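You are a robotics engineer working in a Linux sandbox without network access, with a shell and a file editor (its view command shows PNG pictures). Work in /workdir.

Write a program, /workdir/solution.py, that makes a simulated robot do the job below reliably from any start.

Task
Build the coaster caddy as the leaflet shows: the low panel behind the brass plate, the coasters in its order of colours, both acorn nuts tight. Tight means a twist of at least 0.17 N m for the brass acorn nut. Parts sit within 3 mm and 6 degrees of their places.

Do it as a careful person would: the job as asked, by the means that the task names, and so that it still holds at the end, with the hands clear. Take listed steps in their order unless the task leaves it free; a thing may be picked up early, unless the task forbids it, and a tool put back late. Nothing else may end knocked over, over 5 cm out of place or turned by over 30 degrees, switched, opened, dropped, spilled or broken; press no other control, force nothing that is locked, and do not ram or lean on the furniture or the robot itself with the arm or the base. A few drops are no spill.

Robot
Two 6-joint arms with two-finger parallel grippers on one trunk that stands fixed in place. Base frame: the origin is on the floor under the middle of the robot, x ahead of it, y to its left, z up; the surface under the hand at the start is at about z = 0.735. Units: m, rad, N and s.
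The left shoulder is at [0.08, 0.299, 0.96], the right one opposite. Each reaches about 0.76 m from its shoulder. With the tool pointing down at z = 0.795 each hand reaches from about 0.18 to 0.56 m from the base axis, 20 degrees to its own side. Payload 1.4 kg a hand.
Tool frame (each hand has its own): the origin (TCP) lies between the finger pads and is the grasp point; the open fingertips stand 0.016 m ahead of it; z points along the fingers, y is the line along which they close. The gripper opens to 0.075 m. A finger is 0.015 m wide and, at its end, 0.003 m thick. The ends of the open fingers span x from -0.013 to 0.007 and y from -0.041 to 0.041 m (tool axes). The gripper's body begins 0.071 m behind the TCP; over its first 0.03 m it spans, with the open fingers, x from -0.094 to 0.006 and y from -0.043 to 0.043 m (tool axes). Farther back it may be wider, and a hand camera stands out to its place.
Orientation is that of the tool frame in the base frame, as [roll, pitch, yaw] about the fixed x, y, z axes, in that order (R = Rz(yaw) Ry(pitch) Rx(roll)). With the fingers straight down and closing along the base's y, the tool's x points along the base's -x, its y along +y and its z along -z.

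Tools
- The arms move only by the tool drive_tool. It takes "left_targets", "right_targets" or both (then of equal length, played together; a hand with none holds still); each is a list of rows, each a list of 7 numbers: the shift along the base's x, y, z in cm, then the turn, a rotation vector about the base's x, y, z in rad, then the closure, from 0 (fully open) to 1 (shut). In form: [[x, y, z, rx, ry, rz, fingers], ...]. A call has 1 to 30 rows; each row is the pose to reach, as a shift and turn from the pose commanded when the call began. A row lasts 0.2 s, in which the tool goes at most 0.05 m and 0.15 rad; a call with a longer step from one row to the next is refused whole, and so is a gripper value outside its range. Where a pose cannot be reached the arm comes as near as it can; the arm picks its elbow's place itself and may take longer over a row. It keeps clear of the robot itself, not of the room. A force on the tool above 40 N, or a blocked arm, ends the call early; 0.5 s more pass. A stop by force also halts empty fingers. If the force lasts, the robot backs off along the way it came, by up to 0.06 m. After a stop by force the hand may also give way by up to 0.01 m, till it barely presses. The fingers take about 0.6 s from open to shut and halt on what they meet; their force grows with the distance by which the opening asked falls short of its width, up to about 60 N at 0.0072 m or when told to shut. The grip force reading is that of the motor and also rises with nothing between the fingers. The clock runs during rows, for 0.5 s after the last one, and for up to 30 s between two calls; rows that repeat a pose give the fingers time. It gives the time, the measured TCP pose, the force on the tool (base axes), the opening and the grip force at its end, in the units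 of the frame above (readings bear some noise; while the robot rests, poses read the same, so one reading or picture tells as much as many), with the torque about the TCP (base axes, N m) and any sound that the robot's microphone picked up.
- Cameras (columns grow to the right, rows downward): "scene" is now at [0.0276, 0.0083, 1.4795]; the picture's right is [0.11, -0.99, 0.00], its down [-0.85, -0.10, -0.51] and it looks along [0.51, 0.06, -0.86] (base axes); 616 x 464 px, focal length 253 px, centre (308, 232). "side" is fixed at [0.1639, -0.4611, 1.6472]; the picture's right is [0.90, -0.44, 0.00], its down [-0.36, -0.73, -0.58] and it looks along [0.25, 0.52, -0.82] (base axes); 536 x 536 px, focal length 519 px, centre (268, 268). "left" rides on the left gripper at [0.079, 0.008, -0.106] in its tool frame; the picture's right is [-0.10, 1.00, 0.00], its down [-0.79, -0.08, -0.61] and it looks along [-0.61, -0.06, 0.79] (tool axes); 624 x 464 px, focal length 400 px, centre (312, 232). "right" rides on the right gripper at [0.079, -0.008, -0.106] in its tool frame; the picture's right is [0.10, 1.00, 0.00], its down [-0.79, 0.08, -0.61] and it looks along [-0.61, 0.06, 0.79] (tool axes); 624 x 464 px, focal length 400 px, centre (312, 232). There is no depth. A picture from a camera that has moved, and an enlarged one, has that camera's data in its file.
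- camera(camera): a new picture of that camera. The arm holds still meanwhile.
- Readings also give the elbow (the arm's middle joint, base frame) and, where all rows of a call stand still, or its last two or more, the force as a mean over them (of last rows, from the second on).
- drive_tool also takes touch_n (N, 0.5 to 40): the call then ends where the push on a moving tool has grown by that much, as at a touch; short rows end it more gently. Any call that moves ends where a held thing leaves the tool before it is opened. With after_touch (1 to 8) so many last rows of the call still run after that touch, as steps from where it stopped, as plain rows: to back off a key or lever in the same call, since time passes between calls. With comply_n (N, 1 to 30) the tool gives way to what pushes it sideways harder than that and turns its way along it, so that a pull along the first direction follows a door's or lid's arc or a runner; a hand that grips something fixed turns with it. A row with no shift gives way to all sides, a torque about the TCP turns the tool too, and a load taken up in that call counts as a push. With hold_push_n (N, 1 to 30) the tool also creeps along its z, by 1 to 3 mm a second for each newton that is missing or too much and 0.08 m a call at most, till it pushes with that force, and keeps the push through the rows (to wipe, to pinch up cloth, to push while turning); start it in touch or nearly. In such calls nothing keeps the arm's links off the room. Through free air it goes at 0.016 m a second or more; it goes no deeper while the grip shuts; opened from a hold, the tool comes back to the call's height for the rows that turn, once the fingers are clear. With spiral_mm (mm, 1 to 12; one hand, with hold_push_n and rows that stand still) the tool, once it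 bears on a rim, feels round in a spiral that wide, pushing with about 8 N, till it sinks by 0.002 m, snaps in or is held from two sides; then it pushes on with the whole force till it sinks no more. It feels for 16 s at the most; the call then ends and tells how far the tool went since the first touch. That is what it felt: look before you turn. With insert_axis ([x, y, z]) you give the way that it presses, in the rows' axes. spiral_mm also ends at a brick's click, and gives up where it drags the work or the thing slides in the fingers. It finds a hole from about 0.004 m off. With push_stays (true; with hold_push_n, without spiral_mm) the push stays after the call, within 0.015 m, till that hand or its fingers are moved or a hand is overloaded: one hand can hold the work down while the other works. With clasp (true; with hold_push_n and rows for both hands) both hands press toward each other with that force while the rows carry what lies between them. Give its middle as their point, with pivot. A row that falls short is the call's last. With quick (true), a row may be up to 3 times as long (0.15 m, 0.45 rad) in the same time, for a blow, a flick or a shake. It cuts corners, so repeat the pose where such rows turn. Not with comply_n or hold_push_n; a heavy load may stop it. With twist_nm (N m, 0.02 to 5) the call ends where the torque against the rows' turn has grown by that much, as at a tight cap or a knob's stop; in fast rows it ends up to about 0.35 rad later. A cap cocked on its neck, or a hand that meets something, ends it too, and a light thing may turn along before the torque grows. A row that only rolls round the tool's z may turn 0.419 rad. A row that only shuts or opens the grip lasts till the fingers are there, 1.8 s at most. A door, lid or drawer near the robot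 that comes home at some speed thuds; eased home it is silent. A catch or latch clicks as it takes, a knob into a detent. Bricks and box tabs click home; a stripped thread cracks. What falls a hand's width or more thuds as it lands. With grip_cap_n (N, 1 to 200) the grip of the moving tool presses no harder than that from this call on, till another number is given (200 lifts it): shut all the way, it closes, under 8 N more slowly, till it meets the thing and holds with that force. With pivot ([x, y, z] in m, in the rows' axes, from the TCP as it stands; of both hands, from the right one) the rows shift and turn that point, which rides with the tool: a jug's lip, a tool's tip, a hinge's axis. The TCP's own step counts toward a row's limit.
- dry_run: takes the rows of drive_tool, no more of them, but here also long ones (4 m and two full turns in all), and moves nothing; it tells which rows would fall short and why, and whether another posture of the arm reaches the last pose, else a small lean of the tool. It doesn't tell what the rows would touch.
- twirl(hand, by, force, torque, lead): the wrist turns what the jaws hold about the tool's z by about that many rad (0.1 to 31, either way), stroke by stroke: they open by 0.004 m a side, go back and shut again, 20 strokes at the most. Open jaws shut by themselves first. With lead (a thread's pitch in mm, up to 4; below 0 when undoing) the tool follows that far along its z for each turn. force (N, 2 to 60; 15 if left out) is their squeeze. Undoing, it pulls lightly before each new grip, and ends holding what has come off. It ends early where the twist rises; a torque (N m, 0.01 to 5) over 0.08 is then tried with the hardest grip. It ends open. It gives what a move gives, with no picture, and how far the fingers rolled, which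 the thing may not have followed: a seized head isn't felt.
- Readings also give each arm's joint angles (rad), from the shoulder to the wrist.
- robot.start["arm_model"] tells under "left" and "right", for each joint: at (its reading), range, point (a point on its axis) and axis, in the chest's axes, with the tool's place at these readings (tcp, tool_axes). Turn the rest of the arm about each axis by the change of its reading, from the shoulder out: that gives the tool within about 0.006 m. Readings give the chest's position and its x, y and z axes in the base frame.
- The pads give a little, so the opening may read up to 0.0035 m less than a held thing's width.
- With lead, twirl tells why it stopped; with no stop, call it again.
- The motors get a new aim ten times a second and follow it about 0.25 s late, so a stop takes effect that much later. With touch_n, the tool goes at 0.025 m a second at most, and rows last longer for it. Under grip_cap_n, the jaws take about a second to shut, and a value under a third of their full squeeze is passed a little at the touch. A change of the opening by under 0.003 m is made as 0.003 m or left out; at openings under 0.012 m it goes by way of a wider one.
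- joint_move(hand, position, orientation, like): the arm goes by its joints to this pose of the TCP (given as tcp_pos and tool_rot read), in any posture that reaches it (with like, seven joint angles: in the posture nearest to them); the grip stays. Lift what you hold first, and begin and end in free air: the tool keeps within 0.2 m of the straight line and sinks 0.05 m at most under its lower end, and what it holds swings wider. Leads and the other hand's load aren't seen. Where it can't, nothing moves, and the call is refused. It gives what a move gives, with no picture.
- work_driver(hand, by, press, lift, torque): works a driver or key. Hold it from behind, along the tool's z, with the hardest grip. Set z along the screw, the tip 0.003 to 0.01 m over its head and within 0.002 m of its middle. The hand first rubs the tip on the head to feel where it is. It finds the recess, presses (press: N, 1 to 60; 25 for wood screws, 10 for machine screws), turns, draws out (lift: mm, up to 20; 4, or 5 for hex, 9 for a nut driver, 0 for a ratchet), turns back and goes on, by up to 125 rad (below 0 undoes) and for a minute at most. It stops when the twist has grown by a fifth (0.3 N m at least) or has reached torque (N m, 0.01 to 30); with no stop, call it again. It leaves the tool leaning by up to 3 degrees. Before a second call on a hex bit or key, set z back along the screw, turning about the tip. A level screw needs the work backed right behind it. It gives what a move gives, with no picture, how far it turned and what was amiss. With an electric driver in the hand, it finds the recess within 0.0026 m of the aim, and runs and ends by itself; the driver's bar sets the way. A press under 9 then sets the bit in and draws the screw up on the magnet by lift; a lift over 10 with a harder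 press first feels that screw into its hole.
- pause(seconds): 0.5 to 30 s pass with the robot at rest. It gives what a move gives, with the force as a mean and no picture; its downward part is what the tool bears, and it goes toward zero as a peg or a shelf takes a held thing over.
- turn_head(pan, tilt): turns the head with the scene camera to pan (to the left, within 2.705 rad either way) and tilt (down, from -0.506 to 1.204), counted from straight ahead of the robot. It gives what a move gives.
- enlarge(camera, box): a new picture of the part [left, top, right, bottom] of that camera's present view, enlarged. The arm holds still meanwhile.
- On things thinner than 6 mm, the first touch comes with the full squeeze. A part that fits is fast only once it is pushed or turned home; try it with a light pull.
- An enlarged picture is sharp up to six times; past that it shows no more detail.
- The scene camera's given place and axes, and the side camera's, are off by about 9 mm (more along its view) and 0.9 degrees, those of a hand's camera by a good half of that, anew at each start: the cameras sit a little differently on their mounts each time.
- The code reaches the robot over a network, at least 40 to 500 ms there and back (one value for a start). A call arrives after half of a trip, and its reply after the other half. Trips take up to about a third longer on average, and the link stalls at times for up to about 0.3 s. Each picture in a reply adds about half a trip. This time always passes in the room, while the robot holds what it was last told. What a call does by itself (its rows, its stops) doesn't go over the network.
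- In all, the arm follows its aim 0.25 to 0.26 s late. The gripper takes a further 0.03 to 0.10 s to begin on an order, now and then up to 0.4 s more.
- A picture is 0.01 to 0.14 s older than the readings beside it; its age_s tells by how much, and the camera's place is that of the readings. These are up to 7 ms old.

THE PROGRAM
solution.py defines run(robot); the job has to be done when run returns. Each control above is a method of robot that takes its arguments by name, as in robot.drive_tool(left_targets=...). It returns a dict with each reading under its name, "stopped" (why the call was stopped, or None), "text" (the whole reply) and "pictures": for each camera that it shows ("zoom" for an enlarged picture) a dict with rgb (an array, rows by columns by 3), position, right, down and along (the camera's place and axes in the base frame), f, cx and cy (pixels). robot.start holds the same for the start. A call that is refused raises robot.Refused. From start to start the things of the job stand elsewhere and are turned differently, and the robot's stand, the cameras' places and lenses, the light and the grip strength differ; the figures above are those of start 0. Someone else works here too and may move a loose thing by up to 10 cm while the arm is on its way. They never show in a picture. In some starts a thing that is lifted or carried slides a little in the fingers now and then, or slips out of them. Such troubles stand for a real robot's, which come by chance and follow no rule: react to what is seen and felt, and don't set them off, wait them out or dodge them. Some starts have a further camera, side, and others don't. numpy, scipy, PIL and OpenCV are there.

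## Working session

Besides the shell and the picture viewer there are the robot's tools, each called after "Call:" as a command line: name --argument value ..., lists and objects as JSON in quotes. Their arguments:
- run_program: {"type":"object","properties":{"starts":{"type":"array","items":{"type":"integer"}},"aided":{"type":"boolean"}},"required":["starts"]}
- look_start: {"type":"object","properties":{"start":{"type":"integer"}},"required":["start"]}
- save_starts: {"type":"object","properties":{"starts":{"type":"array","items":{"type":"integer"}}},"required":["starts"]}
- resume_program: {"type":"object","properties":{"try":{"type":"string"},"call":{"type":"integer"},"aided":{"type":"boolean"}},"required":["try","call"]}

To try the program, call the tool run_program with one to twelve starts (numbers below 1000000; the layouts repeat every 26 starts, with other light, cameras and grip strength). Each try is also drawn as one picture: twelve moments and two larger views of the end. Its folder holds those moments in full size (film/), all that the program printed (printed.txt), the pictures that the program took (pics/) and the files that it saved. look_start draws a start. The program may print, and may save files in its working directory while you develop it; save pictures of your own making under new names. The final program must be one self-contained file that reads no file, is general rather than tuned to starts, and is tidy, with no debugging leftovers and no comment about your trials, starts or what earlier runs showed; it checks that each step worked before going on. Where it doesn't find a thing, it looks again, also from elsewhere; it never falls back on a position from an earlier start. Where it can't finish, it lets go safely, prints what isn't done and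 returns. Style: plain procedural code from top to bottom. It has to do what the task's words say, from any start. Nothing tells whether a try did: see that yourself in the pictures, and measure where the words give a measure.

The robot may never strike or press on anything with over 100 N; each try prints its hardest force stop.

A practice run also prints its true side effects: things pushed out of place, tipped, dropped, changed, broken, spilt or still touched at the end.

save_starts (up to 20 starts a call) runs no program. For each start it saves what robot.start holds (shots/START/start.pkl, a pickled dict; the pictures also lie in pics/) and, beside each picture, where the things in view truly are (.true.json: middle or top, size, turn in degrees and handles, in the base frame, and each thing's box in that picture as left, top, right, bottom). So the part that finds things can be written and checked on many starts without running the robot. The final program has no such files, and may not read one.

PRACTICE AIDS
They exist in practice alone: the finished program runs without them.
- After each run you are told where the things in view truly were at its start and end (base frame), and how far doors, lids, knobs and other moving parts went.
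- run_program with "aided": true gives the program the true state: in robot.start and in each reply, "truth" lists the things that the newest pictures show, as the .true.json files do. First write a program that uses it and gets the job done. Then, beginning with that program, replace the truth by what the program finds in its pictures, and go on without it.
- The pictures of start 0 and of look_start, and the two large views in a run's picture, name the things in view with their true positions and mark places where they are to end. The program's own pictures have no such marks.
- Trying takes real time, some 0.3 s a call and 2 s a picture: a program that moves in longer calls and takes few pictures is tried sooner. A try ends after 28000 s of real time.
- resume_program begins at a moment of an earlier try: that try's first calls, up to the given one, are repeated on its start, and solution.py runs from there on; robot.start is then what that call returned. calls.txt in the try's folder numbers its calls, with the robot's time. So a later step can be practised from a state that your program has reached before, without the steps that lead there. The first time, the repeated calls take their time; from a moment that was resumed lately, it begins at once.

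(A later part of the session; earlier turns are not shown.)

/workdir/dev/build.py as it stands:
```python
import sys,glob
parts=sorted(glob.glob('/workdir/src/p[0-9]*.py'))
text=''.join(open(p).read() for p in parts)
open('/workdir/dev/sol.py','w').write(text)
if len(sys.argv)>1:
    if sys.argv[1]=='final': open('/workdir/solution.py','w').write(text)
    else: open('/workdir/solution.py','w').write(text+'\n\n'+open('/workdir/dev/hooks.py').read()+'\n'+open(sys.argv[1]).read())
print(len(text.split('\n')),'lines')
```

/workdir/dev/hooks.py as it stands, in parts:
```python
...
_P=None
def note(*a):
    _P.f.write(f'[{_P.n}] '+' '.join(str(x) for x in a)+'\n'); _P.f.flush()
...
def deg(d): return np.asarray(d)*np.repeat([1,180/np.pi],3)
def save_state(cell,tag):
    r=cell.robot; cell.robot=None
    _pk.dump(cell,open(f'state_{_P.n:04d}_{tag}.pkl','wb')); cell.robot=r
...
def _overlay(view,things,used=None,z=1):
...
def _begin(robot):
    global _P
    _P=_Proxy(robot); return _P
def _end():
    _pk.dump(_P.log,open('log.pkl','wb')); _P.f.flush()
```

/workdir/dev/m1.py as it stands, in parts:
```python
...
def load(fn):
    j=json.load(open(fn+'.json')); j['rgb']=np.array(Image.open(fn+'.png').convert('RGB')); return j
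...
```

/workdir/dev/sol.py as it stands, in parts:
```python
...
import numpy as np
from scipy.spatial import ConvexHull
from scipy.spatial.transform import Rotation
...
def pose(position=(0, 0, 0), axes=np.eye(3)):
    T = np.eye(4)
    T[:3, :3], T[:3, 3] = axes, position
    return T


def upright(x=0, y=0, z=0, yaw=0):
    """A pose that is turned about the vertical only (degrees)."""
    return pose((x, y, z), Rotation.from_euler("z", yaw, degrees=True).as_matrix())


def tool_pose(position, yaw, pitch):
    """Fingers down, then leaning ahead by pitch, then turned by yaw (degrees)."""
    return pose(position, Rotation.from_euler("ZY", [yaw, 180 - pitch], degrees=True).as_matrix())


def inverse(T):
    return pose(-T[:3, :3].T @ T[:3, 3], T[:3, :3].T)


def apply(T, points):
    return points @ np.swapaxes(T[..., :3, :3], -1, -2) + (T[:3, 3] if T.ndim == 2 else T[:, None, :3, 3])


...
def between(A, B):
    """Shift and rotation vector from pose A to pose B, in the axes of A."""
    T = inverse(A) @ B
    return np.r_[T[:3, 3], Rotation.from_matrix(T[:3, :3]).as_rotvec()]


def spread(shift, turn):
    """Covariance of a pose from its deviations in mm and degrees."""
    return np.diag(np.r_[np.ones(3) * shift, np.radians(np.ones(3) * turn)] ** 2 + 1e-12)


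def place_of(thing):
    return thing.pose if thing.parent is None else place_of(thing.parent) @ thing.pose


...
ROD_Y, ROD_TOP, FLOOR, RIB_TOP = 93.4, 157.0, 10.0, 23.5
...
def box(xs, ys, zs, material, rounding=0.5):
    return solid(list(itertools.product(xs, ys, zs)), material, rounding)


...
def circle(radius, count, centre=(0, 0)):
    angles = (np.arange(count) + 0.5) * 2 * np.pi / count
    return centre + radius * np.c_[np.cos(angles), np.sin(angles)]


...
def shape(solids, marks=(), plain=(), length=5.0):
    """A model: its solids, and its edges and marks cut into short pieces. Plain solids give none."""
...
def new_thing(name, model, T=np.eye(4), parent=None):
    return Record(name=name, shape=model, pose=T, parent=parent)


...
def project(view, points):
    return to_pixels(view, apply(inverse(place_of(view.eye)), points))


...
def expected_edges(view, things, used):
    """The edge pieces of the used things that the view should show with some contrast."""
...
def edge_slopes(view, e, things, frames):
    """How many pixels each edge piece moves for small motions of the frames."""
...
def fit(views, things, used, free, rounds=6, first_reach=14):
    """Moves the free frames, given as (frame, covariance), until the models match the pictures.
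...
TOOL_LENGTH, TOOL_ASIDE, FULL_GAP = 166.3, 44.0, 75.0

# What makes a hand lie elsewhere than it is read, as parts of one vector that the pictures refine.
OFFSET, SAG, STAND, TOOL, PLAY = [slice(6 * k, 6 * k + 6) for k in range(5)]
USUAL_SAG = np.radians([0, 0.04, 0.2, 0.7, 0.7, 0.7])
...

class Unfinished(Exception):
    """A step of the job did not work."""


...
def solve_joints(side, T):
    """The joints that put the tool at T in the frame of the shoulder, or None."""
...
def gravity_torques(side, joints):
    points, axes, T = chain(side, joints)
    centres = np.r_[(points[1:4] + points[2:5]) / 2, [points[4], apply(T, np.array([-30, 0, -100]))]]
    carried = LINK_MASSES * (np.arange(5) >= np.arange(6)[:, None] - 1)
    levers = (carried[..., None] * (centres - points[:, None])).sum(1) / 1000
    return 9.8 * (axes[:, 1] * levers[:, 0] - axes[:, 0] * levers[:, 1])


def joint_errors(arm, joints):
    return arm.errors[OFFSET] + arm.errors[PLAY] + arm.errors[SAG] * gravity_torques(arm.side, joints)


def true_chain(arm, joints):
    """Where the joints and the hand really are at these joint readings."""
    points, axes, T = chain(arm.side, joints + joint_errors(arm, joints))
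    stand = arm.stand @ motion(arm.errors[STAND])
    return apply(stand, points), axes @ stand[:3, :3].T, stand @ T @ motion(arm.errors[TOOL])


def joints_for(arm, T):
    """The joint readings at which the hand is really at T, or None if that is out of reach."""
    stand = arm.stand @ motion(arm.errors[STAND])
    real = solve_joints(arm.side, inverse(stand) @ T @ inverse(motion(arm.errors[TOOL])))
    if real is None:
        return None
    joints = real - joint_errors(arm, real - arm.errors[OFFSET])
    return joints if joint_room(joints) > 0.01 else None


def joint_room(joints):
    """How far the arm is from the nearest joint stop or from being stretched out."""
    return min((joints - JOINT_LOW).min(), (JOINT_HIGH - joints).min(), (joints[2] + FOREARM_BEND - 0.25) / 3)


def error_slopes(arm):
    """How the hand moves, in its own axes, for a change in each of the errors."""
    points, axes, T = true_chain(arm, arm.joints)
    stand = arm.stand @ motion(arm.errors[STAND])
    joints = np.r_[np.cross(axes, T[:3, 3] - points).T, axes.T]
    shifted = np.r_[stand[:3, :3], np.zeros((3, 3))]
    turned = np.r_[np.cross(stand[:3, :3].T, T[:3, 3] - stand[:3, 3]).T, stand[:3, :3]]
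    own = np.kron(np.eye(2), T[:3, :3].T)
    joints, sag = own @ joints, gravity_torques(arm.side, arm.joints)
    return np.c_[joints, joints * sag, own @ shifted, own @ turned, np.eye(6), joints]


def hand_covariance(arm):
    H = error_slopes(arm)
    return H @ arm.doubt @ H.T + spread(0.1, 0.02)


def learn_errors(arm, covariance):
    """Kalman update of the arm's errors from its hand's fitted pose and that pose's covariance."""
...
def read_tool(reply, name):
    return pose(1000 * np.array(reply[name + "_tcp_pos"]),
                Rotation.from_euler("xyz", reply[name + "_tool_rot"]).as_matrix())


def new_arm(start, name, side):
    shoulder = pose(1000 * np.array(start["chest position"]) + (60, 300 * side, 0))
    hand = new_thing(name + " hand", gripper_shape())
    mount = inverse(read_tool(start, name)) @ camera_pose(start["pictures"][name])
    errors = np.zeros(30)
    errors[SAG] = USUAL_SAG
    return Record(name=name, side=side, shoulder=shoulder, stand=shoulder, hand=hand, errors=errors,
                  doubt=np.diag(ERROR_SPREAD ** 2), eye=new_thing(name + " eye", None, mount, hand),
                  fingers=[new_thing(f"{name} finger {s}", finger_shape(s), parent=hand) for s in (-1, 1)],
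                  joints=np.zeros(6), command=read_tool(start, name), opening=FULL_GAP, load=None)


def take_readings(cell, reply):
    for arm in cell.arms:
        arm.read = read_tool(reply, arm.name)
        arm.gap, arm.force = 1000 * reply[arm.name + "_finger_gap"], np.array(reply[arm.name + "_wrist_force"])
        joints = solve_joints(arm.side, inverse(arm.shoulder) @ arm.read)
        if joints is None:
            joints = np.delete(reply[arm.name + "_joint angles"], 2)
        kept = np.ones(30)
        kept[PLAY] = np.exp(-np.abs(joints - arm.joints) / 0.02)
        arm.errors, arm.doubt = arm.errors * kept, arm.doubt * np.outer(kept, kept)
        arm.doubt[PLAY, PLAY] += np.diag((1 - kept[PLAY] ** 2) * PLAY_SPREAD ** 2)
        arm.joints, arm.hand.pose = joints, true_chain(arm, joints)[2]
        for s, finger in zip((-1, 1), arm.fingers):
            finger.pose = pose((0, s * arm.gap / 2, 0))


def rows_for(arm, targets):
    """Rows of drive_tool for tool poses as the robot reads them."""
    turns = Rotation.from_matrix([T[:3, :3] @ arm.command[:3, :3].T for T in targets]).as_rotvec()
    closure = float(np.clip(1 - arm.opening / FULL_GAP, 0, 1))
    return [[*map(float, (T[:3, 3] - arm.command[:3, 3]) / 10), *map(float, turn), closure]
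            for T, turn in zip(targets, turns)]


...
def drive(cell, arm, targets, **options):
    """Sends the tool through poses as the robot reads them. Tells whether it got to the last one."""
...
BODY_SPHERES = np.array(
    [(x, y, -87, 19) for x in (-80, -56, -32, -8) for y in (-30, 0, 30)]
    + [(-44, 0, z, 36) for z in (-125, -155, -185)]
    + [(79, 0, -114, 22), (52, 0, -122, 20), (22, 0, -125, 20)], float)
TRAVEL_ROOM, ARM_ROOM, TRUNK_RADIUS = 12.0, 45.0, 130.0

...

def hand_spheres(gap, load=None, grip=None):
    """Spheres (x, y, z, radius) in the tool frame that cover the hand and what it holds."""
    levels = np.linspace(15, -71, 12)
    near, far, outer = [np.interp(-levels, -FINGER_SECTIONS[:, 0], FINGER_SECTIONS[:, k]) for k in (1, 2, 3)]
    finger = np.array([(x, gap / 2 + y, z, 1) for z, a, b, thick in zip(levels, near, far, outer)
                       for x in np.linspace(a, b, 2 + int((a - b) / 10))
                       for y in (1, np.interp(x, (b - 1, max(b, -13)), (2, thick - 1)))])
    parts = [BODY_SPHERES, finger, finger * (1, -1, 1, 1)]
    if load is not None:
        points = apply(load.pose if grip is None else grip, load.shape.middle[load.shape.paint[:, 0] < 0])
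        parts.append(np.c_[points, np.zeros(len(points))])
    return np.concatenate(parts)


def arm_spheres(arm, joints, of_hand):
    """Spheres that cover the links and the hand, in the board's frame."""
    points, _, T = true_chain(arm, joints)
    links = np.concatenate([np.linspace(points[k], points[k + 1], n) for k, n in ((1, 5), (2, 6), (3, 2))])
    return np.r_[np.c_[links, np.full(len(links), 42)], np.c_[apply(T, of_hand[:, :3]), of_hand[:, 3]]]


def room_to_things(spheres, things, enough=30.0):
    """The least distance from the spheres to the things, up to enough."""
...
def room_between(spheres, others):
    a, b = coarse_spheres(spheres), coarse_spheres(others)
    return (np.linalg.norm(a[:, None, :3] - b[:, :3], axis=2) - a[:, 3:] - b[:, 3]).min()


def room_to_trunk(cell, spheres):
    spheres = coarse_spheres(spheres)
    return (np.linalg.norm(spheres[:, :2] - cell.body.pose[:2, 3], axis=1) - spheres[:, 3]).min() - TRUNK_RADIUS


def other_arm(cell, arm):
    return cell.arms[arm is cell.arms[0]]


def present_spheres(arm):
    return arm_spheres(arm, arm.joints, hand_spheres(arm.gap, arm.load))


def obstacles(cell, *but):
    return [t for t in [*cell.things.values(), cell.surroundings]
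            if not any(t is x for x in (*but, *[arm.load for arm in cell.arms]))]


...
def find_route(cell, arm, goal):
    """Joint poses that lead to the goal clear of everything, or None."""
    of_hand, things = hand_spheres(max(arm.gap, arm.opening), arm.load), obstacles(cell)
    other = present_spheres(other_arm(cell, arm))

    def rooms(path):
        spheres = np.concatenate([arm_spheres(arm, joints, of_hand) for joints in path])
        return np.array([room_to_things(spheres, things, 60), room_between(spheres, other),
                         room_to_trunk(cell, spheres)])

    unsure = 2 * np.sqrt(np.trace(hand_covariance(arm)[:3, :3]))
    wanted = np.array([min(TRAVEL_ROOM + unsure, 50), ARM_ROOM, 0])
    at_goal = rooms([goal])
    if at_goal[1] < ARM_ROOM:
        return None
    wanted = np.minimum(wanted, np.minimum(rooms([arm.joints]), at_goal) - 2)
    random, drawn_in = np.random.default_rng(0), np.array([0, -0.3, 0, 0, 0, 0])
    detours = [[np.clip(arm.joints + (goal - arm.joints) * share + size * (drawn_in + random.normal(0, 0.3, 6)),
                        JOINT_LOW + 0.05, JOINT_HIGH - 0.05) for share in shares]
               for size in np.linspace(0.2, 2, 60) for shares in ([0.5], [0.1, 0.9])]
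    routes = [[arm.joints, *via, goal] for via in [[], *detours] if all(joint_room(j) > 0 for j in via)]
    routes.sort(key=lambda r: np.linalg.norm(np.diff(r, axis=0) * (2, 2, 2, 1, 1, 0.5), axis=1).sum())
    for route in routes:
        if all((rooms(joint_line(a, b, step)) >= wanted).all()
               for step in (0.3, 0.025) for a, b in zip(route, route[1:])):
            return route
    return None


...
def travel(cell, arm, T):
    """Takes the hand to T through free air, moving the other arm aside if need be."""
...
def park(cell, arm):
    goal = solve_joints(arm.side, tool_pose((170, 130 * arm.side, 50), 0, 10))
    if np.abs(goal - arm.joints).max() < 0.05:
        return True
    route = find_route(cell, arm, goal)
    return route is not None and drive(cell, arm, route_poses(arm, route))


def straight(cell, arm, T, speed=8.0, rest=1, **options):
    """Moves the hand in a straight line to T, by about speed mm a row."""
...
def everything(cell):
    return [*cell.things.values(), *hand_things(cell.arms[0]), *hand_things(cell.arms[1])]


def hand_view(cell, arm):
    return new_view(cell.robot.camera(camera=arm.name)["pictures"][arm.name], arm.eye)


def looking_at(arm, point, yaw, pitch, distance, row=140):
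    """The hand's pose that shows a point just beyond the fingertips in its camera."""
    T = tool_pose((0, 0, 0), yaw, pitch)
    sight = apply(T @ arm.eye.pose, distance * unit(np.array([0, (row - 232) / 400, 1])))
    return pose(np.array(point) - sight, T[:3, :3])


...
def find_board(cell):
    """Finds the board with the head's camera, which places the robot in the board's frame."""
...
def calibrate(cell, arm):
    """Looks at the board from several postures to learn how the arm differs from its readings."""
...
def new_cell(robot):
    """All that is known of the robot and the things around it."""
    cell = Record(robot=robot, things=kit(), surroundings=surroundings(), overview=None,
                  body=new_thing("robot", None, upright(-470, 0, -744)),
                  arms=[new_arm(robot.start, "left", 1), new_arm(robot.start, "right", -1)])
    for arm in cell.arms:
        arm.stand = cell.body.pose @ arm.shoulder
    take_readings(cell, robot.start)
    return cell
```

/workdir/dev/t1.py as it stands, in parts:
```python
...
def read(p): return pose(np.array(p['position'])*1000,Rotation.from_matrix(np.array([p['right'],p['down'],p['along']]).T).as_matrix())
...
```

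View /tmp/m.png

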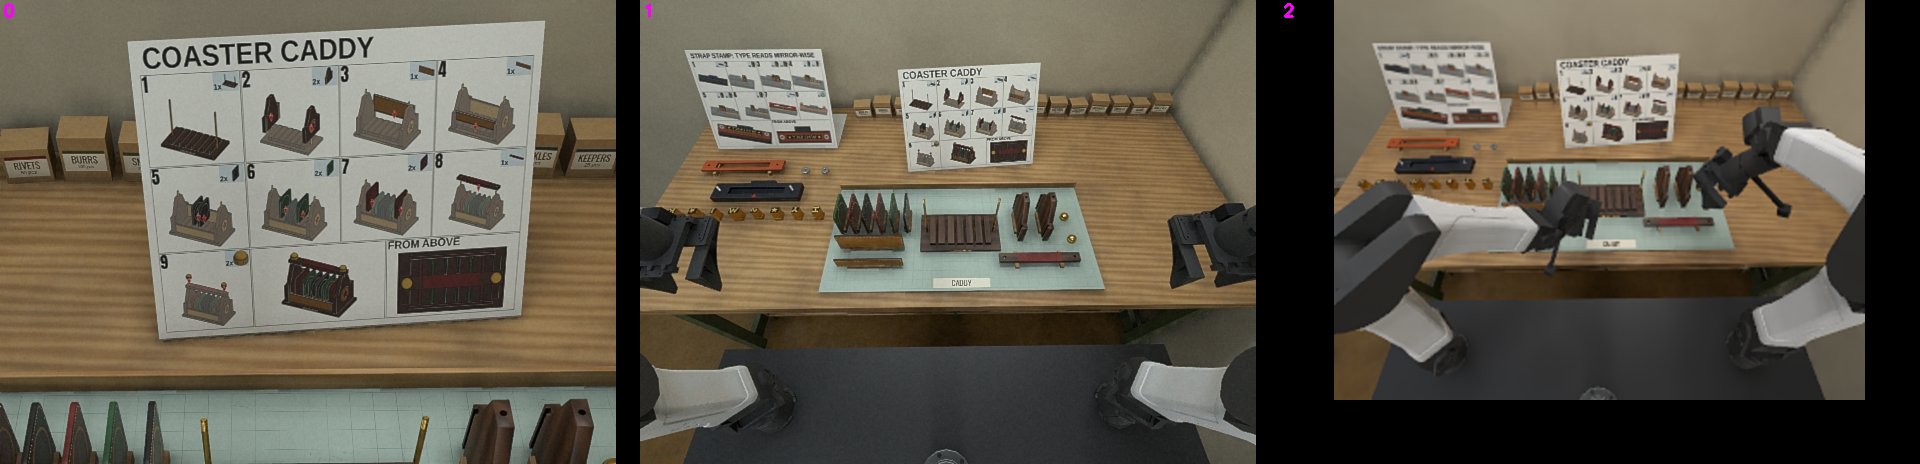

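```bash
cd /workdir/src && python3 - <<'EOF'
s=open('p3_arms.py').read()
a=s.index("# What makes a hand lie");b=s.index("class Unfinished")
s=s[:a]+'''# What makes a hand lie elsewhere than it is read, as parts of one vector that the pictures refine:
# the joints' zero, sag and backlash, the arm's stand, the tool's seat, and a rest that soon passes.
OFFSET, SAG, LASH, STAND, TOOL, REST = [slice(6 * k, 6 * k + 6) for k in range(6)]
USUAL_ERRORS = np.radians([0] * 6 + [0, 0.04, 0.16, 0.6, 0.6, 0.6] + [0.11] * 6 + [0] * 18)
REST_SPREAD = np.radians([0.05, 0.04, 0.04, 0.06, 0.08, 0.08])
ERROR_SPREAD = np.r_[np.radians([2.5] * 6 + [0, 0.05, 0.1, 0.4, 0.4, 0.4] + [0.04] * 6), [15, 15, 8],
                     np.radians([0.7, 0.7, 1.2]), [1] * 3, np.radians([0.4] * 3), REST_SPREAD]
ERROR_DRIFT = np.r_[np.radians([0.01] * 6), [0] * 12, [0.03] * 3, [0] * 15]


'''+s[b:]
a=s.index("def joint_errors");b=s.index("def true_chain")
s=s[:a]+'''def lag_after(arm, change, torques):
    """On which side of its backlash each link stands after the motors have turned by change."""
    dragged = np.clip(arm.lag - change / np.maximum(arm.errors[LASH], 5e-4), -1, 1)
    return np.where(np.abs(torques) > 0.08, np.sign(torques), dragged)


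def joint_errors(arm, joints, lag=None):
    return (arm.errors[OFFSET] + arm.errors[REST] + arm.errors[SAG] * gravity_torques(arm.side, joints)
            + arm.errors[LASH] * (arm.lag if lag is None else lag))


'''+s[b:]
s=s.replace('''    return joints if joint_room(joints) > 0.01 else None
''','''    lag = lag_after(arm, 6 * (joints - arm.joints), gravity_torques(arm.side, joints))
    joints = real - joint_errors(arm, joints, lag)
    return joints if joint_room(joints) > 0.01 else None
''')
s=s.replace("return np.c_[joints, joints * sag, own @ shifted","return np.c_[joints, joints * sag, joints * arm.lag, own @ shifted")
s=s.replace('''    errors = np.zeros(30)
    errors[SAG] = USUAL_SAG
''','')
s=s.replace("hand=hand, errors=errors,","hand=hand, errors=USUAL_ERRORS,")
s=s.replace("joints=np.zeros(6), command=read_tool(start, name), opening=FULL_GAP, load=None)",
 "grip=new_thing(name + \" grip\", None, parent=hand), load=None, opening=FULL_GAP,\n                  joints=np.zeros(6), lag=np.zeros(6), command=read_tool(start, name))")
a=s.index("def take_readings");b=s.index("def rows_for")
s=s[:a]+'''def follow(arm, joints):
    """Brings the arm's model to these joint readings."""
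    kept = np.ones(len(arm.errors))
    kept[REST] = np.exp(-np.abs(joints - arm.joints) / 0.02)
    arm.errors, arm.doubt = arm.errors * kept, arm.doubt * np.outer(kept, kept)
    arm.doubt[REST, REST] += np.diag((1 - kept[REST] ** 2) * REST_SPREAD ** 2)
    arm.lag = lag_after(arm, joints - arm.joints, gravity_torques(arm.side, joints))
    arm.joints, arm.hand.pose = joints, true_chain(arm, joints)[2]


def take_readings(cell, reply):
    for arm in cell.arms:
        arm.read = read_tool(reply, arm.name)
        arm.gap, arm.force = 1000 * reply[arm.name + "_finger_gap"], np.array(reply[arm.name + "_wrist_force"])
        joints = solve_joints(arm.side, inverse(arm.shoulder) @ arm.read)
        follow(arm, np.delete(reply[arm.name + "_joint angles"], 2) if joints is None else joints)
        for s, finger in zip((-1, 1), arm.fingers):
            finger.pose = pose((0, s * arm.gap / 2, 0))


'''+s[b:]
s=s.replace('''        take_readings(cell, reply)
        if reply["stopped"] or "out of reach" in reply["text"]:
            arm.command = arm.read
            return False
        arm.command = some[-1]
''','''        short = reply["stopped"] or "out of reach" in reply["text"]
        for T in some[:-1]:
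            passed = solve_joints(arm.side, inverse(arm.shoulder) @ T)
            if not short and passed is not None and np.linalg.norm(T[:3, 3] - some[-1][:3, 3]) > 5:
                follow(arm, passed)
        take_readings(cell, reply)
        arm.command = arm.read if short else some[-1]
        if short:
            return False
''')
open('p3_arms.py','w').write(s)

s=open('p4_moves.py').read()
s=s.replace("TRAVEL_ROOM, ARM_ROOM, TRUNK_RADIUS = 12.0, 45.0, 130.0","TRAVEL_ROOM, ARM_ROOM = 12.0, 45.0")
s=s.replace('''def hand_spheres(gap, load=None, grip=None):''','''def robot_shape():
    """The plate on which the arms stand, their feet and the post of the head."""
    feet = [box((0, 120), (y - 60, y + 60), (840, 895), ROBOT) for y in (-300, 300)]
    return shape([], plain=[box((-100, 165), (-450, 450), (700, 840), ROBOT),
                            box((-60, 50), (-50, 50), (840, 1500), ROBOT), *feet])


def hand_spheres(gap, load=None):''')
s=s.replace("apply(load.pose if grip is None else grip, load.shape","apply(load.parent.pose @ load.pose, load.shape")
a=s.index("def room_to_trunk");b=s.index("def other_arm");s=s[:a]+s[b:]
s=s.replace("[*cell.things.values(), cell.surroundings]","[*cell.things.values(), cell.surroundings, cell.body]")
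s=s.replace(''', room_between(spheres, other),
                         room_to_trunk(cell, spheres)])''',", room_between(spheres, other)])")
s=s.replace("ARM_ROOM, 0])","ARM_ROOM])")
s=s.replace('new_thing("robot", None,','new_thing("robot", robot_shape(),')
s=s.replace("room_to_things(spheres, things, 60)","room_to_things(spheres, things, 50)")
open('p4_moves.py','w').write(s)
EOF
cat > p5_handling.py <<'EOF'


# ---------------------------------------------------------------- measuring with both hands

ON_MAT = spread((2, 2, 0.2), (0.7, 0.7, 2))
IN_HAND = spread((2, 0.4, 2), (0.6, 2, 0.6))
BASE_DRIFT = spread((0.7, 0.7, 0.01), (0.01, 0.01, 0.4))


def raised(T, height):
    return pose((0, 0, height)) @ T


def free_frames(cell, arms):
    """What may have moved since the last look, with how much."""
    free = [(cell.things["base"], BASE_DRIFT)]
    free += [(arm.hand, hand_covariance(arm)) for arm in cell.arms if arm.load or any(arm is a for a in arms)]
    return free + [(arm.grip, IN_HAND) for arm in cell.arms if arm.load]


def refine(cell, views, arms, loose=()):
    """Fits the hands, their loads, the base and the loose frames to the views, and learns from it."""
    free = free_frames(cell, arms) + list(loose)
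    found = fit(views, everything(cell), list(cell.things.values()), free, first_reach=10)
    for arm in cell.arms:
        if arm.hand.name in found.covariance:
            learn_errors(arm, found.covariance[arm.hand.name])
    return found


def look(cell, arms, loose=()):
    return refine(cell, [hand_view(cell, arm) for arm in arms], arms, loose)


def information(cell, arm, frames):
    """How much a picture from this hand would tell about the frames."""
    view = Record(f=400.0, eye=arm.eye, centre=np.array([311.5, 231.5]), size=np.array([624, 464]))
    things = everything(cell)
    e = expected_edges(view, things, [t for t in cell.things.values() if t.name != "board"])
    J = edge_slopes(view, e, things, frames) * np.minimum(e.contrast, 0.6)[:, None]
    return J.T @ J / (1 + len(J) / 400)


def choose_viewpoint(cell, arm, poses, point):
    """Where the other hand best sees how this arm's load stands to the base, clear of its poses."""
    watcher, was = other_arm(cell, arm), [(a.hand, a.hand.pose) for a in cell.arms]
    busy = np.concatenate([arm_spheres(arm, joints_for(arm, T), hand_spheres(30, arm.load)) for T in poses])
    arm.hand.pose = poses[0]
    frames = [arm.grip, arm.hand, watcher.hand]
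    known = information(cell, arm, frames) + np.linalg.inv(block_diag(IN_HAND, *[spread(0.7, 0.15)] * 2))
    lever = apply(inverse(poses[0]), np.array(point, float))
    slopes = np.r_[np.c_[np.eye(3), np.cross(np.eye(3), lever).T], np.c_[np.zeros((3, 3)), 50 * np.eye(3)]]
    slopes, options = np.c_[slopes, slopes, np.zeros((6, 6))], []
    for yaw, pitch in itertools.product(range(-120, 31, 15), (10, 25, 40)):
        for distance in (220, 270, 330):
            T = looking_at(watcher, point, yaw * watcher.side, pitch, distance)
            joints = joints_for(watcher, T)
            if joints is None or joint_room(joints) < 0.05:
                continue
            spheres = arm_spheres(watcher, joints, hand_spheres(FULL_GAP))
            if room_between(spheres, busy) > ARM_ROOM + 10 and room_to_things(spheres, obstacles(cell)) > 20:
                watcher.hand.pose = T
                doubt = slopes @ np.linalg.inv(known + information(cell, watcher, frames)) @ slopes.T
                options.append((np.sqrt(np.trace(doubt)) + 0.01 * np.abs(joints - watcher.joints).max(), T))
                break
    for hand, T in was:
        hand.pose = T
    return [T for _, T in sorted(options, key=lambda option: option[0])]


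# ---------------------------------------------------------------- taking parts

def slab_grips(across, spots, pitches):
    """Ways to hold a part by its faces: (hand in the part's frame, cost) for spots (along, up, cost)."""
    return [(tool_pose((along * (across == "y"), along * (across == "x"), up), yaw + 90 * (across == "x"), pitch),
             cost + (pitch / 50) ** 2 * 0.3)
            for along, up, cost in spots for yaw in (0, 180) for pitch in pitches]


def handling(name):
    """How a kind of part is held: its width, its grips, and how high it is lifted out of its holder."""
    if name.endswith("end"):
        spots = [(s * x, z, cost) for x, z, cost in ((0, 105, 0), (12, 96, 0.3), (24, 80, 1)) for s in {1, -1 if x else 1}]
        return Record(width=16, lift=135, grips=slab_grips("y", spots, range(0, 56, 5)))
    if name.endswith("panel"):
        top = 64 if name.startswith("tall") else 36
        spots = [(y, top - 11, (y / 40) ** 2) for y in range(-45, 46, 15)]
        return Record(width=6, lift=100, grips=slab_grips("x", spots, range(-45, 56, 5)))
    if name.endswith("coaster"):
        spots = [(x, 79, (x / 35) ** 2) for x in range(-30, 31, 10)]
        return Record(width=6, lift=100, grips=slab_grips("y", spots, range(0, 56, 5)))
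    spots = [(y, 12, (y / 35) ** 2) for y in range(-45, 46, 15)]
    return Record(width=26, lift=130, grips=slab_grips("x", spots, range(-45, 56, 5)))


def plan_moves(cell, thing, start, goals, rise):
    """Ways to take a thing from start to one of the goals, entered from rise above; the best first."""
    way, things, plans = handling(thing.name), obstacles(cell, thing), []
    of_hand = hand_spheres(way.width + 10)
    for arm, (grip, cost) in itertools.product(cell.arms, way.grips):
        taking = [joints_for(arm, raised(start @ grip, height)) for height in (0, way.lift)]
        for goal in goals if all(j is not None for j in taking) else ():
            giving = [joints_for(arm, raised(goal @ grip, height)) for height in (0, rise)]
            if all(j is not None for j in giving):
                reach = min(joint_room(j) for j in taking + giving)
                plans.append(Record(arm=arm, grip=grip, goal=goal, joints=(taking[0], giving[0]),
                                    cost=cost + 0.08 / reach + 0.1 * np.abs(taking[1] - giving[1]).max()))
    itself = new_thing("", thing.shape, start)
    clear = []
    for plan in sorted(plans, key=lambda p: p.cost):
        if clear and plan.cost > min(p.cost for p in clear):
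            break
        room = min(room_to_things(arm_spheres(plan.arm, joints, of_hand), things, 8) for joints in plan.joints)
        if room > 2 and room_to_things(arm_spheres(plan.arm, plan.joints[0], BODY_SPHERES), [itself]) > 3:
            plan.cost, plan.room = plan.cost + 8 / room - 1, room
            clear.append(plan)
    return sorted(clear, key=lambda p: p.cost)


def set_opening(cell, arm, opening, **options):
    arm.opening = opening
    drive(cell, arm, [arm.command] * 2, **options)
EOF
sed -i 's/^from scipy.spatial import ConvexHull/from scipy.linalg import block_diag\nfrom scipy.spatial import ConvexHull/' p1_shapes.py
cd ../dev; python3 build.py; cat > t4.py <<'EOF'
import pickle,time,sys
from sol import *
np.set_printoptions(precision=2,suppress=True,linewidth=200)
st=pickle.load(open('/workdir/shots/2/start.pkl','rb'))
def desc(p):
    if not p: return 'NONE'
    p=p[0];g=p.grip;z=g[:3,2];y=g[:3,1]
    yaw=np.degrees(np.arctan2(-y[0],y[1]));pit=np.degrees(np.arctan2(z@[np.cos(np.radians(yaw)),np.sin(np.radians(yaw)),0],-z[2]))
    return f"{p.arm.name[0]} at {g[:3,3].round()} yaw {yaw:.0f} pitch {pit:.0f} goalyaw {np.degrees(np.arctan2(p.goal[1,0],p.goal[0,0])):.0f} cost {p.cost:.2f} room {p.room:.1f}"
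for bx,by in[(450,57),(500,7),(500,-43),(500,-93),(500,-143)][::int(sys.argv[1])]:
    cell=new_cell(Record(start=st));cell.body.pose=upright(-bx,-by,-744)
    for a in cell.arms: a.stand=cell.body.pose@a.shoulder
    K=cell.things;print('board',bx,by)
    def do(n,g,rise,sym=True,start=None):
        t=time.time();p=plan_moves(cell,K[n],K[n].pose,[g,g@upright(yaw=180)] if sym else [g],rise);print('  ',n,desc(p),'%.1fs'%(time.time()-t));K[n].pose=g
    do('right end',upright(0,-ROD_Y,10),170,False)
    s0=K['left end'].pose
    print('   direct',desc(plan_moves(cell,K['left end'],s0,[upright(0,ROD_Y,10,180)],170)))
    do('left end',upright(-105,20,0,90),60,False)
    do('left end',upright(0,ROD_Y,10,180),170,False)
    do('tall panel',upright(50.6,0,10),90);do('low panel',upright(-50.6,0,10),90)
    for n,y in[('first black',-13),('second black',13),('first green',-39),('second green',39),('first burgundy',-65),('second burgundy',65)]: do(n+' coaster',upright(0,y,10),100)
    do('handle',upright(0,0,135),45)
EOF
python3 t4.py 2
```

```text
1093 lines
board 450 57
   right end r at [  0.   0. 105.] yaw -0 pitch 45 goalyaw 0 cost 0.57 room 8.0 0.2s
   direct NONE
   left end r at [  0.   0. 105.] yaw -0 pitch 35 goalyaw 90 cost 0.51 room 8.0 0.2s
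   left end l at [  0.   0. 105.] yaw 180 pitch 30 goalyaw 180 cost 0.53 room 8.0 0.4s
   tall panel l at [ 0. 15. 53.] yaw -90 pitch 30 goalyaw 0 cost 0.76 room 8.0 1.2s
   low panel NONE 3.2s
   first black coaster l at [ 0.  0. 79.] yaw -0 pitch 20 goalyaw 0 cost 0.47 room 8.0 0.5s
   second black coaster l at [-10.   0.  79.] yaw -0 pitch 10 goalyaw 0 cost 1.13 room 5.3 0.7s
   first green coaster l at [ 0.  0. 79.] yaw -0 pitch 30 goalyaw 0 cost 0.47 room 8.0 0.4s
   second green coaster l at [ 0.  0. 79.] yaw -0 pitch 10 goalyaw 0 cost 1.03 room 5.3 0.6s
   first burgundy coaster l at [-30.   0.  79.] yaw -0 pitch 45 goalyaw 0 cost 2.72 room 3.3 0.7s
   second burgundy coaster l at [-30.   0.  79.] yaw -0 pitch 30 goalyaw 0 cost 2.11 room 4.0 1.0s
   handle l at [ 0.  0. 12.] yaw -90 pitch 50 goalyaw 0 cost 0.61 room 7.8 1.4s
board 500 -43
   right end r at [  0.   0. 105.] yaw -0 pitch 40 goalyaw 0 cost 0.52 room 8.0 0.2s
   direct NONE
   left end r at [  0.   0. 105.] yaw -0 pitch 35 goalyaw 90 cost 0.53 room 8.0 0.2s
   left end l at [  0.   0. 105.] yaw 180 pitch 50 goalyaw 180 cost 0.73 room 7.8 0.4s
   tall panel NONE 0.8s
   low panel NONE 1.9s
   first black coaster l at [-20.   0.  79.] yaw -0 pitch 55 goalyaw 0 cost 1.05 room 7.6 0.3s
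   second black coaster l at [-10.   0.  79.] yaw -0 pitch 35 goalyaw 0 cost 2.10 room 3.6 0.4s
   first green coaster l at [-30.   0.  79.] yaw -0 pitch 50 goalyaw 0 cost 1.47 room 8.0 0.3s
   second green coaster l at [ 0.  0. 79.] yaw -0 pitch 35 goalyaw 0 cost 1.91 room 3.6 0.7s
   first burgundy coaster l at [-30.   0.  79.] yaw -0 pitch 55 goalyaw 0 cost 3.18 room 3.1 0.4s
   second burgundy coaster l at [-20.   0.  79.] yaw -0 pitch 50 goalyaw 0 cost 2.22 room 3.4 0.8s
   handle r at [ 0.  0. 12.] yaw 90 pitch 50 goalyaw 0 cost 0.78 room 7.5 1.3s
board 500 -143
   right end r at [  0.   0. 105.] yaw -0 pitch 35 goalyaw 0 cost 0.46 room 8.0 0.2s
   direct NONE
   left end r at [  0.   0. 105.] yaw -0 pitch 35 goalyaw 90 cost 0.52 room 8.0 0.3s
   left end l at [  0.   0. 105.] yaw 180 pitch 55 goalyaw 180 cost 1.03 room 7.7 0.4s
   tall panel NONE 1.2s
   low panel NONE 2.1s
   first black coaster r at [-20.   0.  79.] yaw -0 pitch 55 goalyaw 0 cost 0.99 room 8.0 0.4s
   second black coaster l at [-30.   0.  79.] yaw -0 pitch 55 goalyaw 0 cost 2.53 room 4.5 0.4s
   first green coaster r at [-30.   0.  79.] yaw -0 pitch 50 goalyaw 0 cost 1.54 room 7.4 0.4s
   second green coaster l at [-30.   0.  79.] yaw -0 pitch 55 goalyaw 0 cost 2.36 room 4.5 0.4s
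   first burgundy coaster r at [-30.   0.  79.] yaw -0 pitch 55 goalyaw 0 cost 2.66 room 3.8 0.3s
   second burgundy coaster l at [-30.   0.  79.] yaw -0 pitch 55 goalyaw 0 cost 2.28 room 4.4 0.4s
   handle r at [ 0.  0. 12.] yaw -90 pitch -35 goalyaw 0 cost 0.83 room 6.2 1.5s
```

```bash
cd /workdir/dev; cat > t5.py <<'EOF'
import pickle,time,sys
import sol
from sol import *
np.set_printoptions(precision=2,suppress=True,linewidth=200)
st=pickle.load(open('/workdir/shots/2/start.pkl','rb'))
for bx,by in[(500,7),(500,-43),(500,-93),(500,-143)]:
    cell=new_cell(Record(start=st));cell.body.pose=upright(-bx,-by,-744)
    for a in cell.arms: a.stand=cell.body.pose@a.shoulder
    K=cell.things;print('board',bx,by)
    K['right end'].pose=upright(0,-ROD_Y,10);K['left end'].pose=upright(0,ROD_Y,10,180);th=K['tall panel']
    things=[t for t in K.values() if t is not th];H=hand_spheres(16);out=[]
    for arm in cell.arms:
      for yaw in(-90,90):
       for pitch in range(-60,81,5):
        for y in range(-75,76,15):
         for z in(58,45):
          g=tool_pose((0,y,z),yaw,pitch);goal=upright(50.6,0,10)@g
          j=joints_for(arm,raised(goal,71))
          if j is None: continue
          h=[hh for hh in(0,10,20,30,40,50,71) if joints_for(arm,raised(goal,hh)) is not None and room_to_things(arm_spheres(arm,joints_for(arm,raised(goal,hh)),H),things)>2]
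          if not h: continue
          pk=[]
          for t in(0,180):
            p=th.pose@upright(yaw=t)@g;jp=joints_for(arm,p)
            if jp is not None and joints_for(arm,raised(p,100)) is not None: pk.append(round(room_to_things(arm_spheres(arm,jp,H),things),1))
          out.append((h[0],-round(joint_room(j),3),arm.name,yaw,pitch,y,z,pk))
    for a in('left','right'):
        for hh in(0,10,20,30,40):
            o=sorted(x for x in out if x[2]==a and x[0]==hh)
            for x in o[:2]: print('  ',x)
EOF
python3 t5.py | sed 's/np.float64//g'
```

```text
board 500 7
   (20, (-0.048), 'left', -90, 45, 0, 58, [(12.8), (-16.1)])
   (20, (-0.037), 'left', -90, 40, 30, 58, [(13.5), (-12.5)])
   (30, (-0.132), 'left', 90, -30, 60, 58, [(14.2), (-25.0)])
   (30, (-0.123), 'left', 90, -30, 45, 58, [(14.3), (-19.2)])
   (40, (-0.26), 'left', -90, 80, -75, 58, [(-21.9)])
   (40, (-0.231), 'left', -90, 75, -75, 58, [(-17.8)])
   (0, (-0.1), 'right', 90, 50, 0, 45, [])
   (0, (-0.084), 'right', 90, 50, 0, 58, [])
   (10, (-0.062), 'right', 90, 50, 15, 58, [])
   (20, (-0.116), 'right', 90, 55, 15, 58, [])
   (20, (-0.079), 'right', 90, 50, 15, 45, [])
   (30, (-0.218), 'right', 90, 75, 75, 58, [])
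   (30, (-0.182), 'right', 90, 70, 75, 58, [])
   (40, (-0.268), 'right', 90, 75, -75, 58, [(-20.5)])
   (40, (-0.246), 'right', 90, 80, 75, 58, [])
board 500 -43
   (30, (-0.092), 'left', 90, -30, 60, 58, [(14.5)])
   (30, (-0.073), 'left', 90, -30, 45, 58, [(14.5)])
   (40, (-0.204), 'left', -90, 80, -75, 58, [(-21.8)])
   (40, (-0.173), 'left', -90, 75, -75, 58, [(-18.3)])
   (0, (-0.144), 'right', 90, 50, 0, 45, [])
   (0, (-0.131), 'right', 90, 50, 0, 58, [])
   (10, (-0.121), 'right', 90, 50, 15, 58, [])
   (10, (-0.067), 'right', 90, 40, -15, 58, [])
   (20, (-0.156), 'right', 90, 55, 15, 58, [(-1.4)])
   (20, (-0.134), 'right', 90, 50, 15, 45, [])
   (30, (-0.258), 'right', 90, 75, 75, 58, [(-18.4)])
   (30, (-0.225), 'right', 90, 70, 75, 58, [(-9.7)])
   (40, (-0.287), 'right', 90, 80, 75, 58, [(-21.6)])
   (40, (-0.262), 'right', 90, 75, 75, 45, [(-23.5)])
board 500 -93
   (40, (-0.119), 'left', -90, 80, -75, 58, [(-21.7)])
   (40, (-0.077), 'left', -90, 75, -75, 58, [(-17.9)])
   (0, (-0.164), 'right', 90, 50, 0, 45, [(-15.8)])
   (0, (-0.151), 'right', 90, 50, 0, 58, [(-15.8)])
   (10, (-0.148), 'right', 90, 50, 15, 58, [(-0.8)])
   (10, (-0.108), 'right', 90, 40, -15, 58, [(-13.7)])
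   (20, (-0.172), 'right', 90, 55, 15, 58, [(-1.4)])
   (20, (-0.16), 'right', -90, -40, 60, 58, [])
   (30, (-0.276), 'right', 90, 75, 75, 58, [(-18.4)])
   (30, (-0.245), 'right', 90, 70, 75, 58, [(-9.7)])
   (40, (-0.28), 'right', 90, 75, 75, 45, [(-23.5)])
   (40, (-0.265), 'right', 90, 80, 75, 58, [(-21.6)])
board 500 -143
   (0, (-0.163), 'right', 90, 50, 0, 45, [(-15.8)])
   (0, (-0.159), 'right', -90, -35, 60, 58, [])
   (10, (-0.153), 'right', 90, 50, 15, 58, [(-0.8)])
   (10, (-0.121), 'right', 90, 40, -15, 58, [(-13.7)])
   (20, (-0.175), 'right', -90, -40, 60, 58, [])
   (20, (-0.168), 'right', -90, -35, 60, 45, [])
   (30, (-0.268), 'right', 90, 75, 75, 58, [(-18.4)])
   (30, (-0.242), 'right', 90, 70, 75, 58, [(-9.8)])
   (40, (-0.269), 'right', 90, 75, 75, 45, [(-23.5)])
   (40, (-0.218), 'right', 90, 65, 75, 58, [(1.8)])
```

```bash
cd /workdir/dev && cat > e2.py <<'EOF'
_lh=locate_hand
def locate_hand(cell,arm,view):
    p=true_chain(arm,arm.joints)[2];c=np.sqrt(np.diag(hand_covariance(arm)))
    ok=_lh(cell,arm,view)
    note(arm.name,ok,'innov',deg(between(p,arm.hand.pose)),'sig',deg(c));return ok
def shot(cell,arms,tag,loose=(),spheres=None):
    views=[hand_view(cell,a) for a in arms];before=[a.hand.pose for a in cell.arms]
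    f=refine(cell,views,arms,loose)
    note(tag,'share',{k:(f.count[k],round(float(v),2)) for k,v in f.share.items() if f.count[k]>10 and k in('base','board','right end')},'innov',*[deg(between(b,a.hand.pose)) for a,b in zip(cell.arms,before)],'grip',deg(between(np.eye(4),cell.arms[1].grip.pose)),'base',deg(between(np.eye(4),cell.things['base'].pose)))
    for a,v in zip(arms,views):
        im=_overlay(v,everything(cell),z=2)
        if spheres is not None:
            c=place_of(v.eye)[:3,3]
            for s,u in zip(spheres,project(v,spheres[:,:3])): cv2.circle(im,tuple(int(x) for x in (u+.5)*2),max(1,int(2*s[3]*v.f/np.linalg.norm(s[:3]-c))),(0,255,255),1)
        cv2.imwrite(f'o_{_P.n:04d}_{tag}_{a.name}.jpg',im[...,::-1])
    return f
def run(robot):
    robot=_begin(robot);cell=new_cell(robot);t0=_time.time()
    for arm in cell.arms: park(cell,arm)
    find_board(cell)
    for arm in cell.arms:
        calibrate(cell,arm);note(np.degrees(arm.errors[LASH]));park(cell,arm)
    save_state(cell,'cal');L,R=cell.arms;K=cell.things
    R.opening=20
    for yaw,pitch,wy,wp in[(0,40,-90,25),(60,30,-45,25)]:
        travel(cell,R,tool_pose((-90,-20,90),yaw,pitch))
        travel(cell,L,looking_at(L,apply(R.hand.pose,np.array([0,0,-60.])),wy,wp,330))
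        shot(cell,[L,R],'hand',spheres=present_spheres(R))
    park(cell,L)
    th=K['right end'];goal=upright(0,-ROD_Y,FLOOR);plan=plan_moves(cell,th,th.pose,[goal],170)[0]
    R.opening=30;note('travel',travel(cell,R,raised(th.pose@plan.grip,55)))
    shot(cell,[R],'hover',[(th,ON_MAT)]);note(deg(between(upright(30,-240),th.pose)))
    straight(cell,R,th.pose@plan.grip);note('err',deg(between(th.pose@plan.grip,R.hand.pose)))
    set_opening(cell,R,0);note('gap',R.gap)
    th.parent=R.grip;th.pose=inverse(plan.grip);R.load=th
    straight(cell,R,raised(R.hand.pose,135))
    top=raised(goal@plan.grip,ROD_TOP-FLOOR+4)
    note('travel',travel(cell,R,raised(top,20)))
    t=_time.time();vp=choose_viewpoint(cell,R,[top,goal@plan.grip],(0,-ROD_Y,ROD_TOP));note('vp',len(vp),_time.time()-t,vp[0])
    note('travel',travel(cell,L,vp[0]));shot(cell,[R,L],'high')
    def to(T,**k):
        return straight(cell,R,T@inverse(R.grip.pose@th.pose),**k)
    G=raised(goal,ROD_TOP-FLOOR)
    for k in range(3):
        to(raised(G,3));note('pred',deg(between(G,place_of(th))));shot(cell,[R,L],'al');note('seen',deg(between(G,place_of(th))))
    save_state(cell,'hover')
    to(raised(G@upright(0,3),2));c=R.command.copy()
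    for d in(1,2,3,4,5,6,8):
        drive(cell,R,[raised(c,-d)]*2);note('press',d,R.read[:3,3]-c[:3,3],R.force)
    shot(cell,[R,L],'press');note('seen',deg(between(G,place_of(th))))
    take_readings(cell,robot.pause(seconds=3));note('pause',R.read[:3,3]-c[:3,3],R.force)
    for d in(-1,-2,-3,-4,-5):
        drive(cell,R,[pose((0,d,-8))@c]*2);note('side',d,R.read[:3,3]-c[:3,3],R.force)
        shot(cell,[L],'side');note('seen',deg(between(G,place_of(th))))
    save_state(cell,'end');_end()
EOF
python3 build.py e2.py
```

```text
1093 lines
```

Call:
run_program --starts '[2]'

```text
start 2: the program ran to its end; ended at 209 s after 80 calls; force stops 0; side effects: caddy end1 is still touched; picture: runs/008_start2/film.png
truly, at the start (base frame, m): walnut caddy end middle [0.53, -0.213, 0.806], turned 90.0 degrees; walnut caddy end middle [0.53, -0.283, 0.806], turned 90.0 degrees; tall leather panel middle [0.455, 0.202, 0.776], turned -90.0 degrees; low leather panel middle [0.4, 0.202, 0.762], turned -90.0 degrees; small burgundy coaster middle [0.54, 0.181, 0.789], turned -90.0 degrees; small green coaster middle [0.54, 0.292, 0.789], turned -90.0 degrees; small black coaster middle [0.54, 0.107, 0.789], turned -90.0 degrees; small black coaster middle [0.54, 0.218, 0.789], turned -90.0 degrees; small green coaster middle [0.54, 0.144, 0.789], turned -90.0 degrees; small burgundy coaster middle [0.54, 0.255, 0.789], turned -90.0 degrees; caddy handle middle [0.41, -0.253, 0.76], turned -90.0 degrees; brass acorn nut middle [0.473, -0.358, 0.754], turned 165.0 degrees; brass acorn nut middle [0.55, -0.353, 0.754], turned -90.0 degrees; caddy base middle [0.5, -0.043, 0.822], turned -90.0 degrees; caddy project board middle [0.5, -0.043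, 0.752], turned -90.0 degrees; brass letter y type middle [0.57, 0.438, 0.754], turned 87.0 degrees
truly, at the end (base frame, m): walnut caddy end middle [0.53, -0.213, 0.806], turned 90.0 degrees; walnut caddy end middle [0.498, -0.134, 0.963], turned 90.0 degrees; tall leather panel middle [0.455, 0.202, 0.776], turned -90.0 degrees; low leather panel middle [0.4, 0.202, 0.762], turned -90.0 degrees; small burgundy coaster middle [0.54, 0.181, 0.789], turned -90.0 degrees; small green coaster middle [0.54, 0.292, 0.789], turned -90.0 degrees; small black coaster middle [0.54, 0.107, 0.789], turned -90.0 degrees; small black coaster middle [0.54, 0.218, 0.789], turned -90.0 degrees; small green coaster middle [0.54, 0.144, 0.789], turned -90.0 degrees; small burgundy coaster middle [0.54, 0.255, 0.789], turned -90.0 degrees; caddy handle middle [0.41, -0.253, 0.76], turned -90.0 degrees; brass acorn nut middle [0.473, -0.358, 0.754], turned 165.0 degrees; brass acorn nut middle [0.55, -0.353, 0.754], turned -90.0 degrees; caddy base middle [0.501, -0.043, 0.822], turned -90.0 degrees; caddy project board middle [0.5, -0.043, 0.752], turned -90.0 degrees; caddy leaflet middle [0.861, -0.082, 0.868], turned -86.0 degrees
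```

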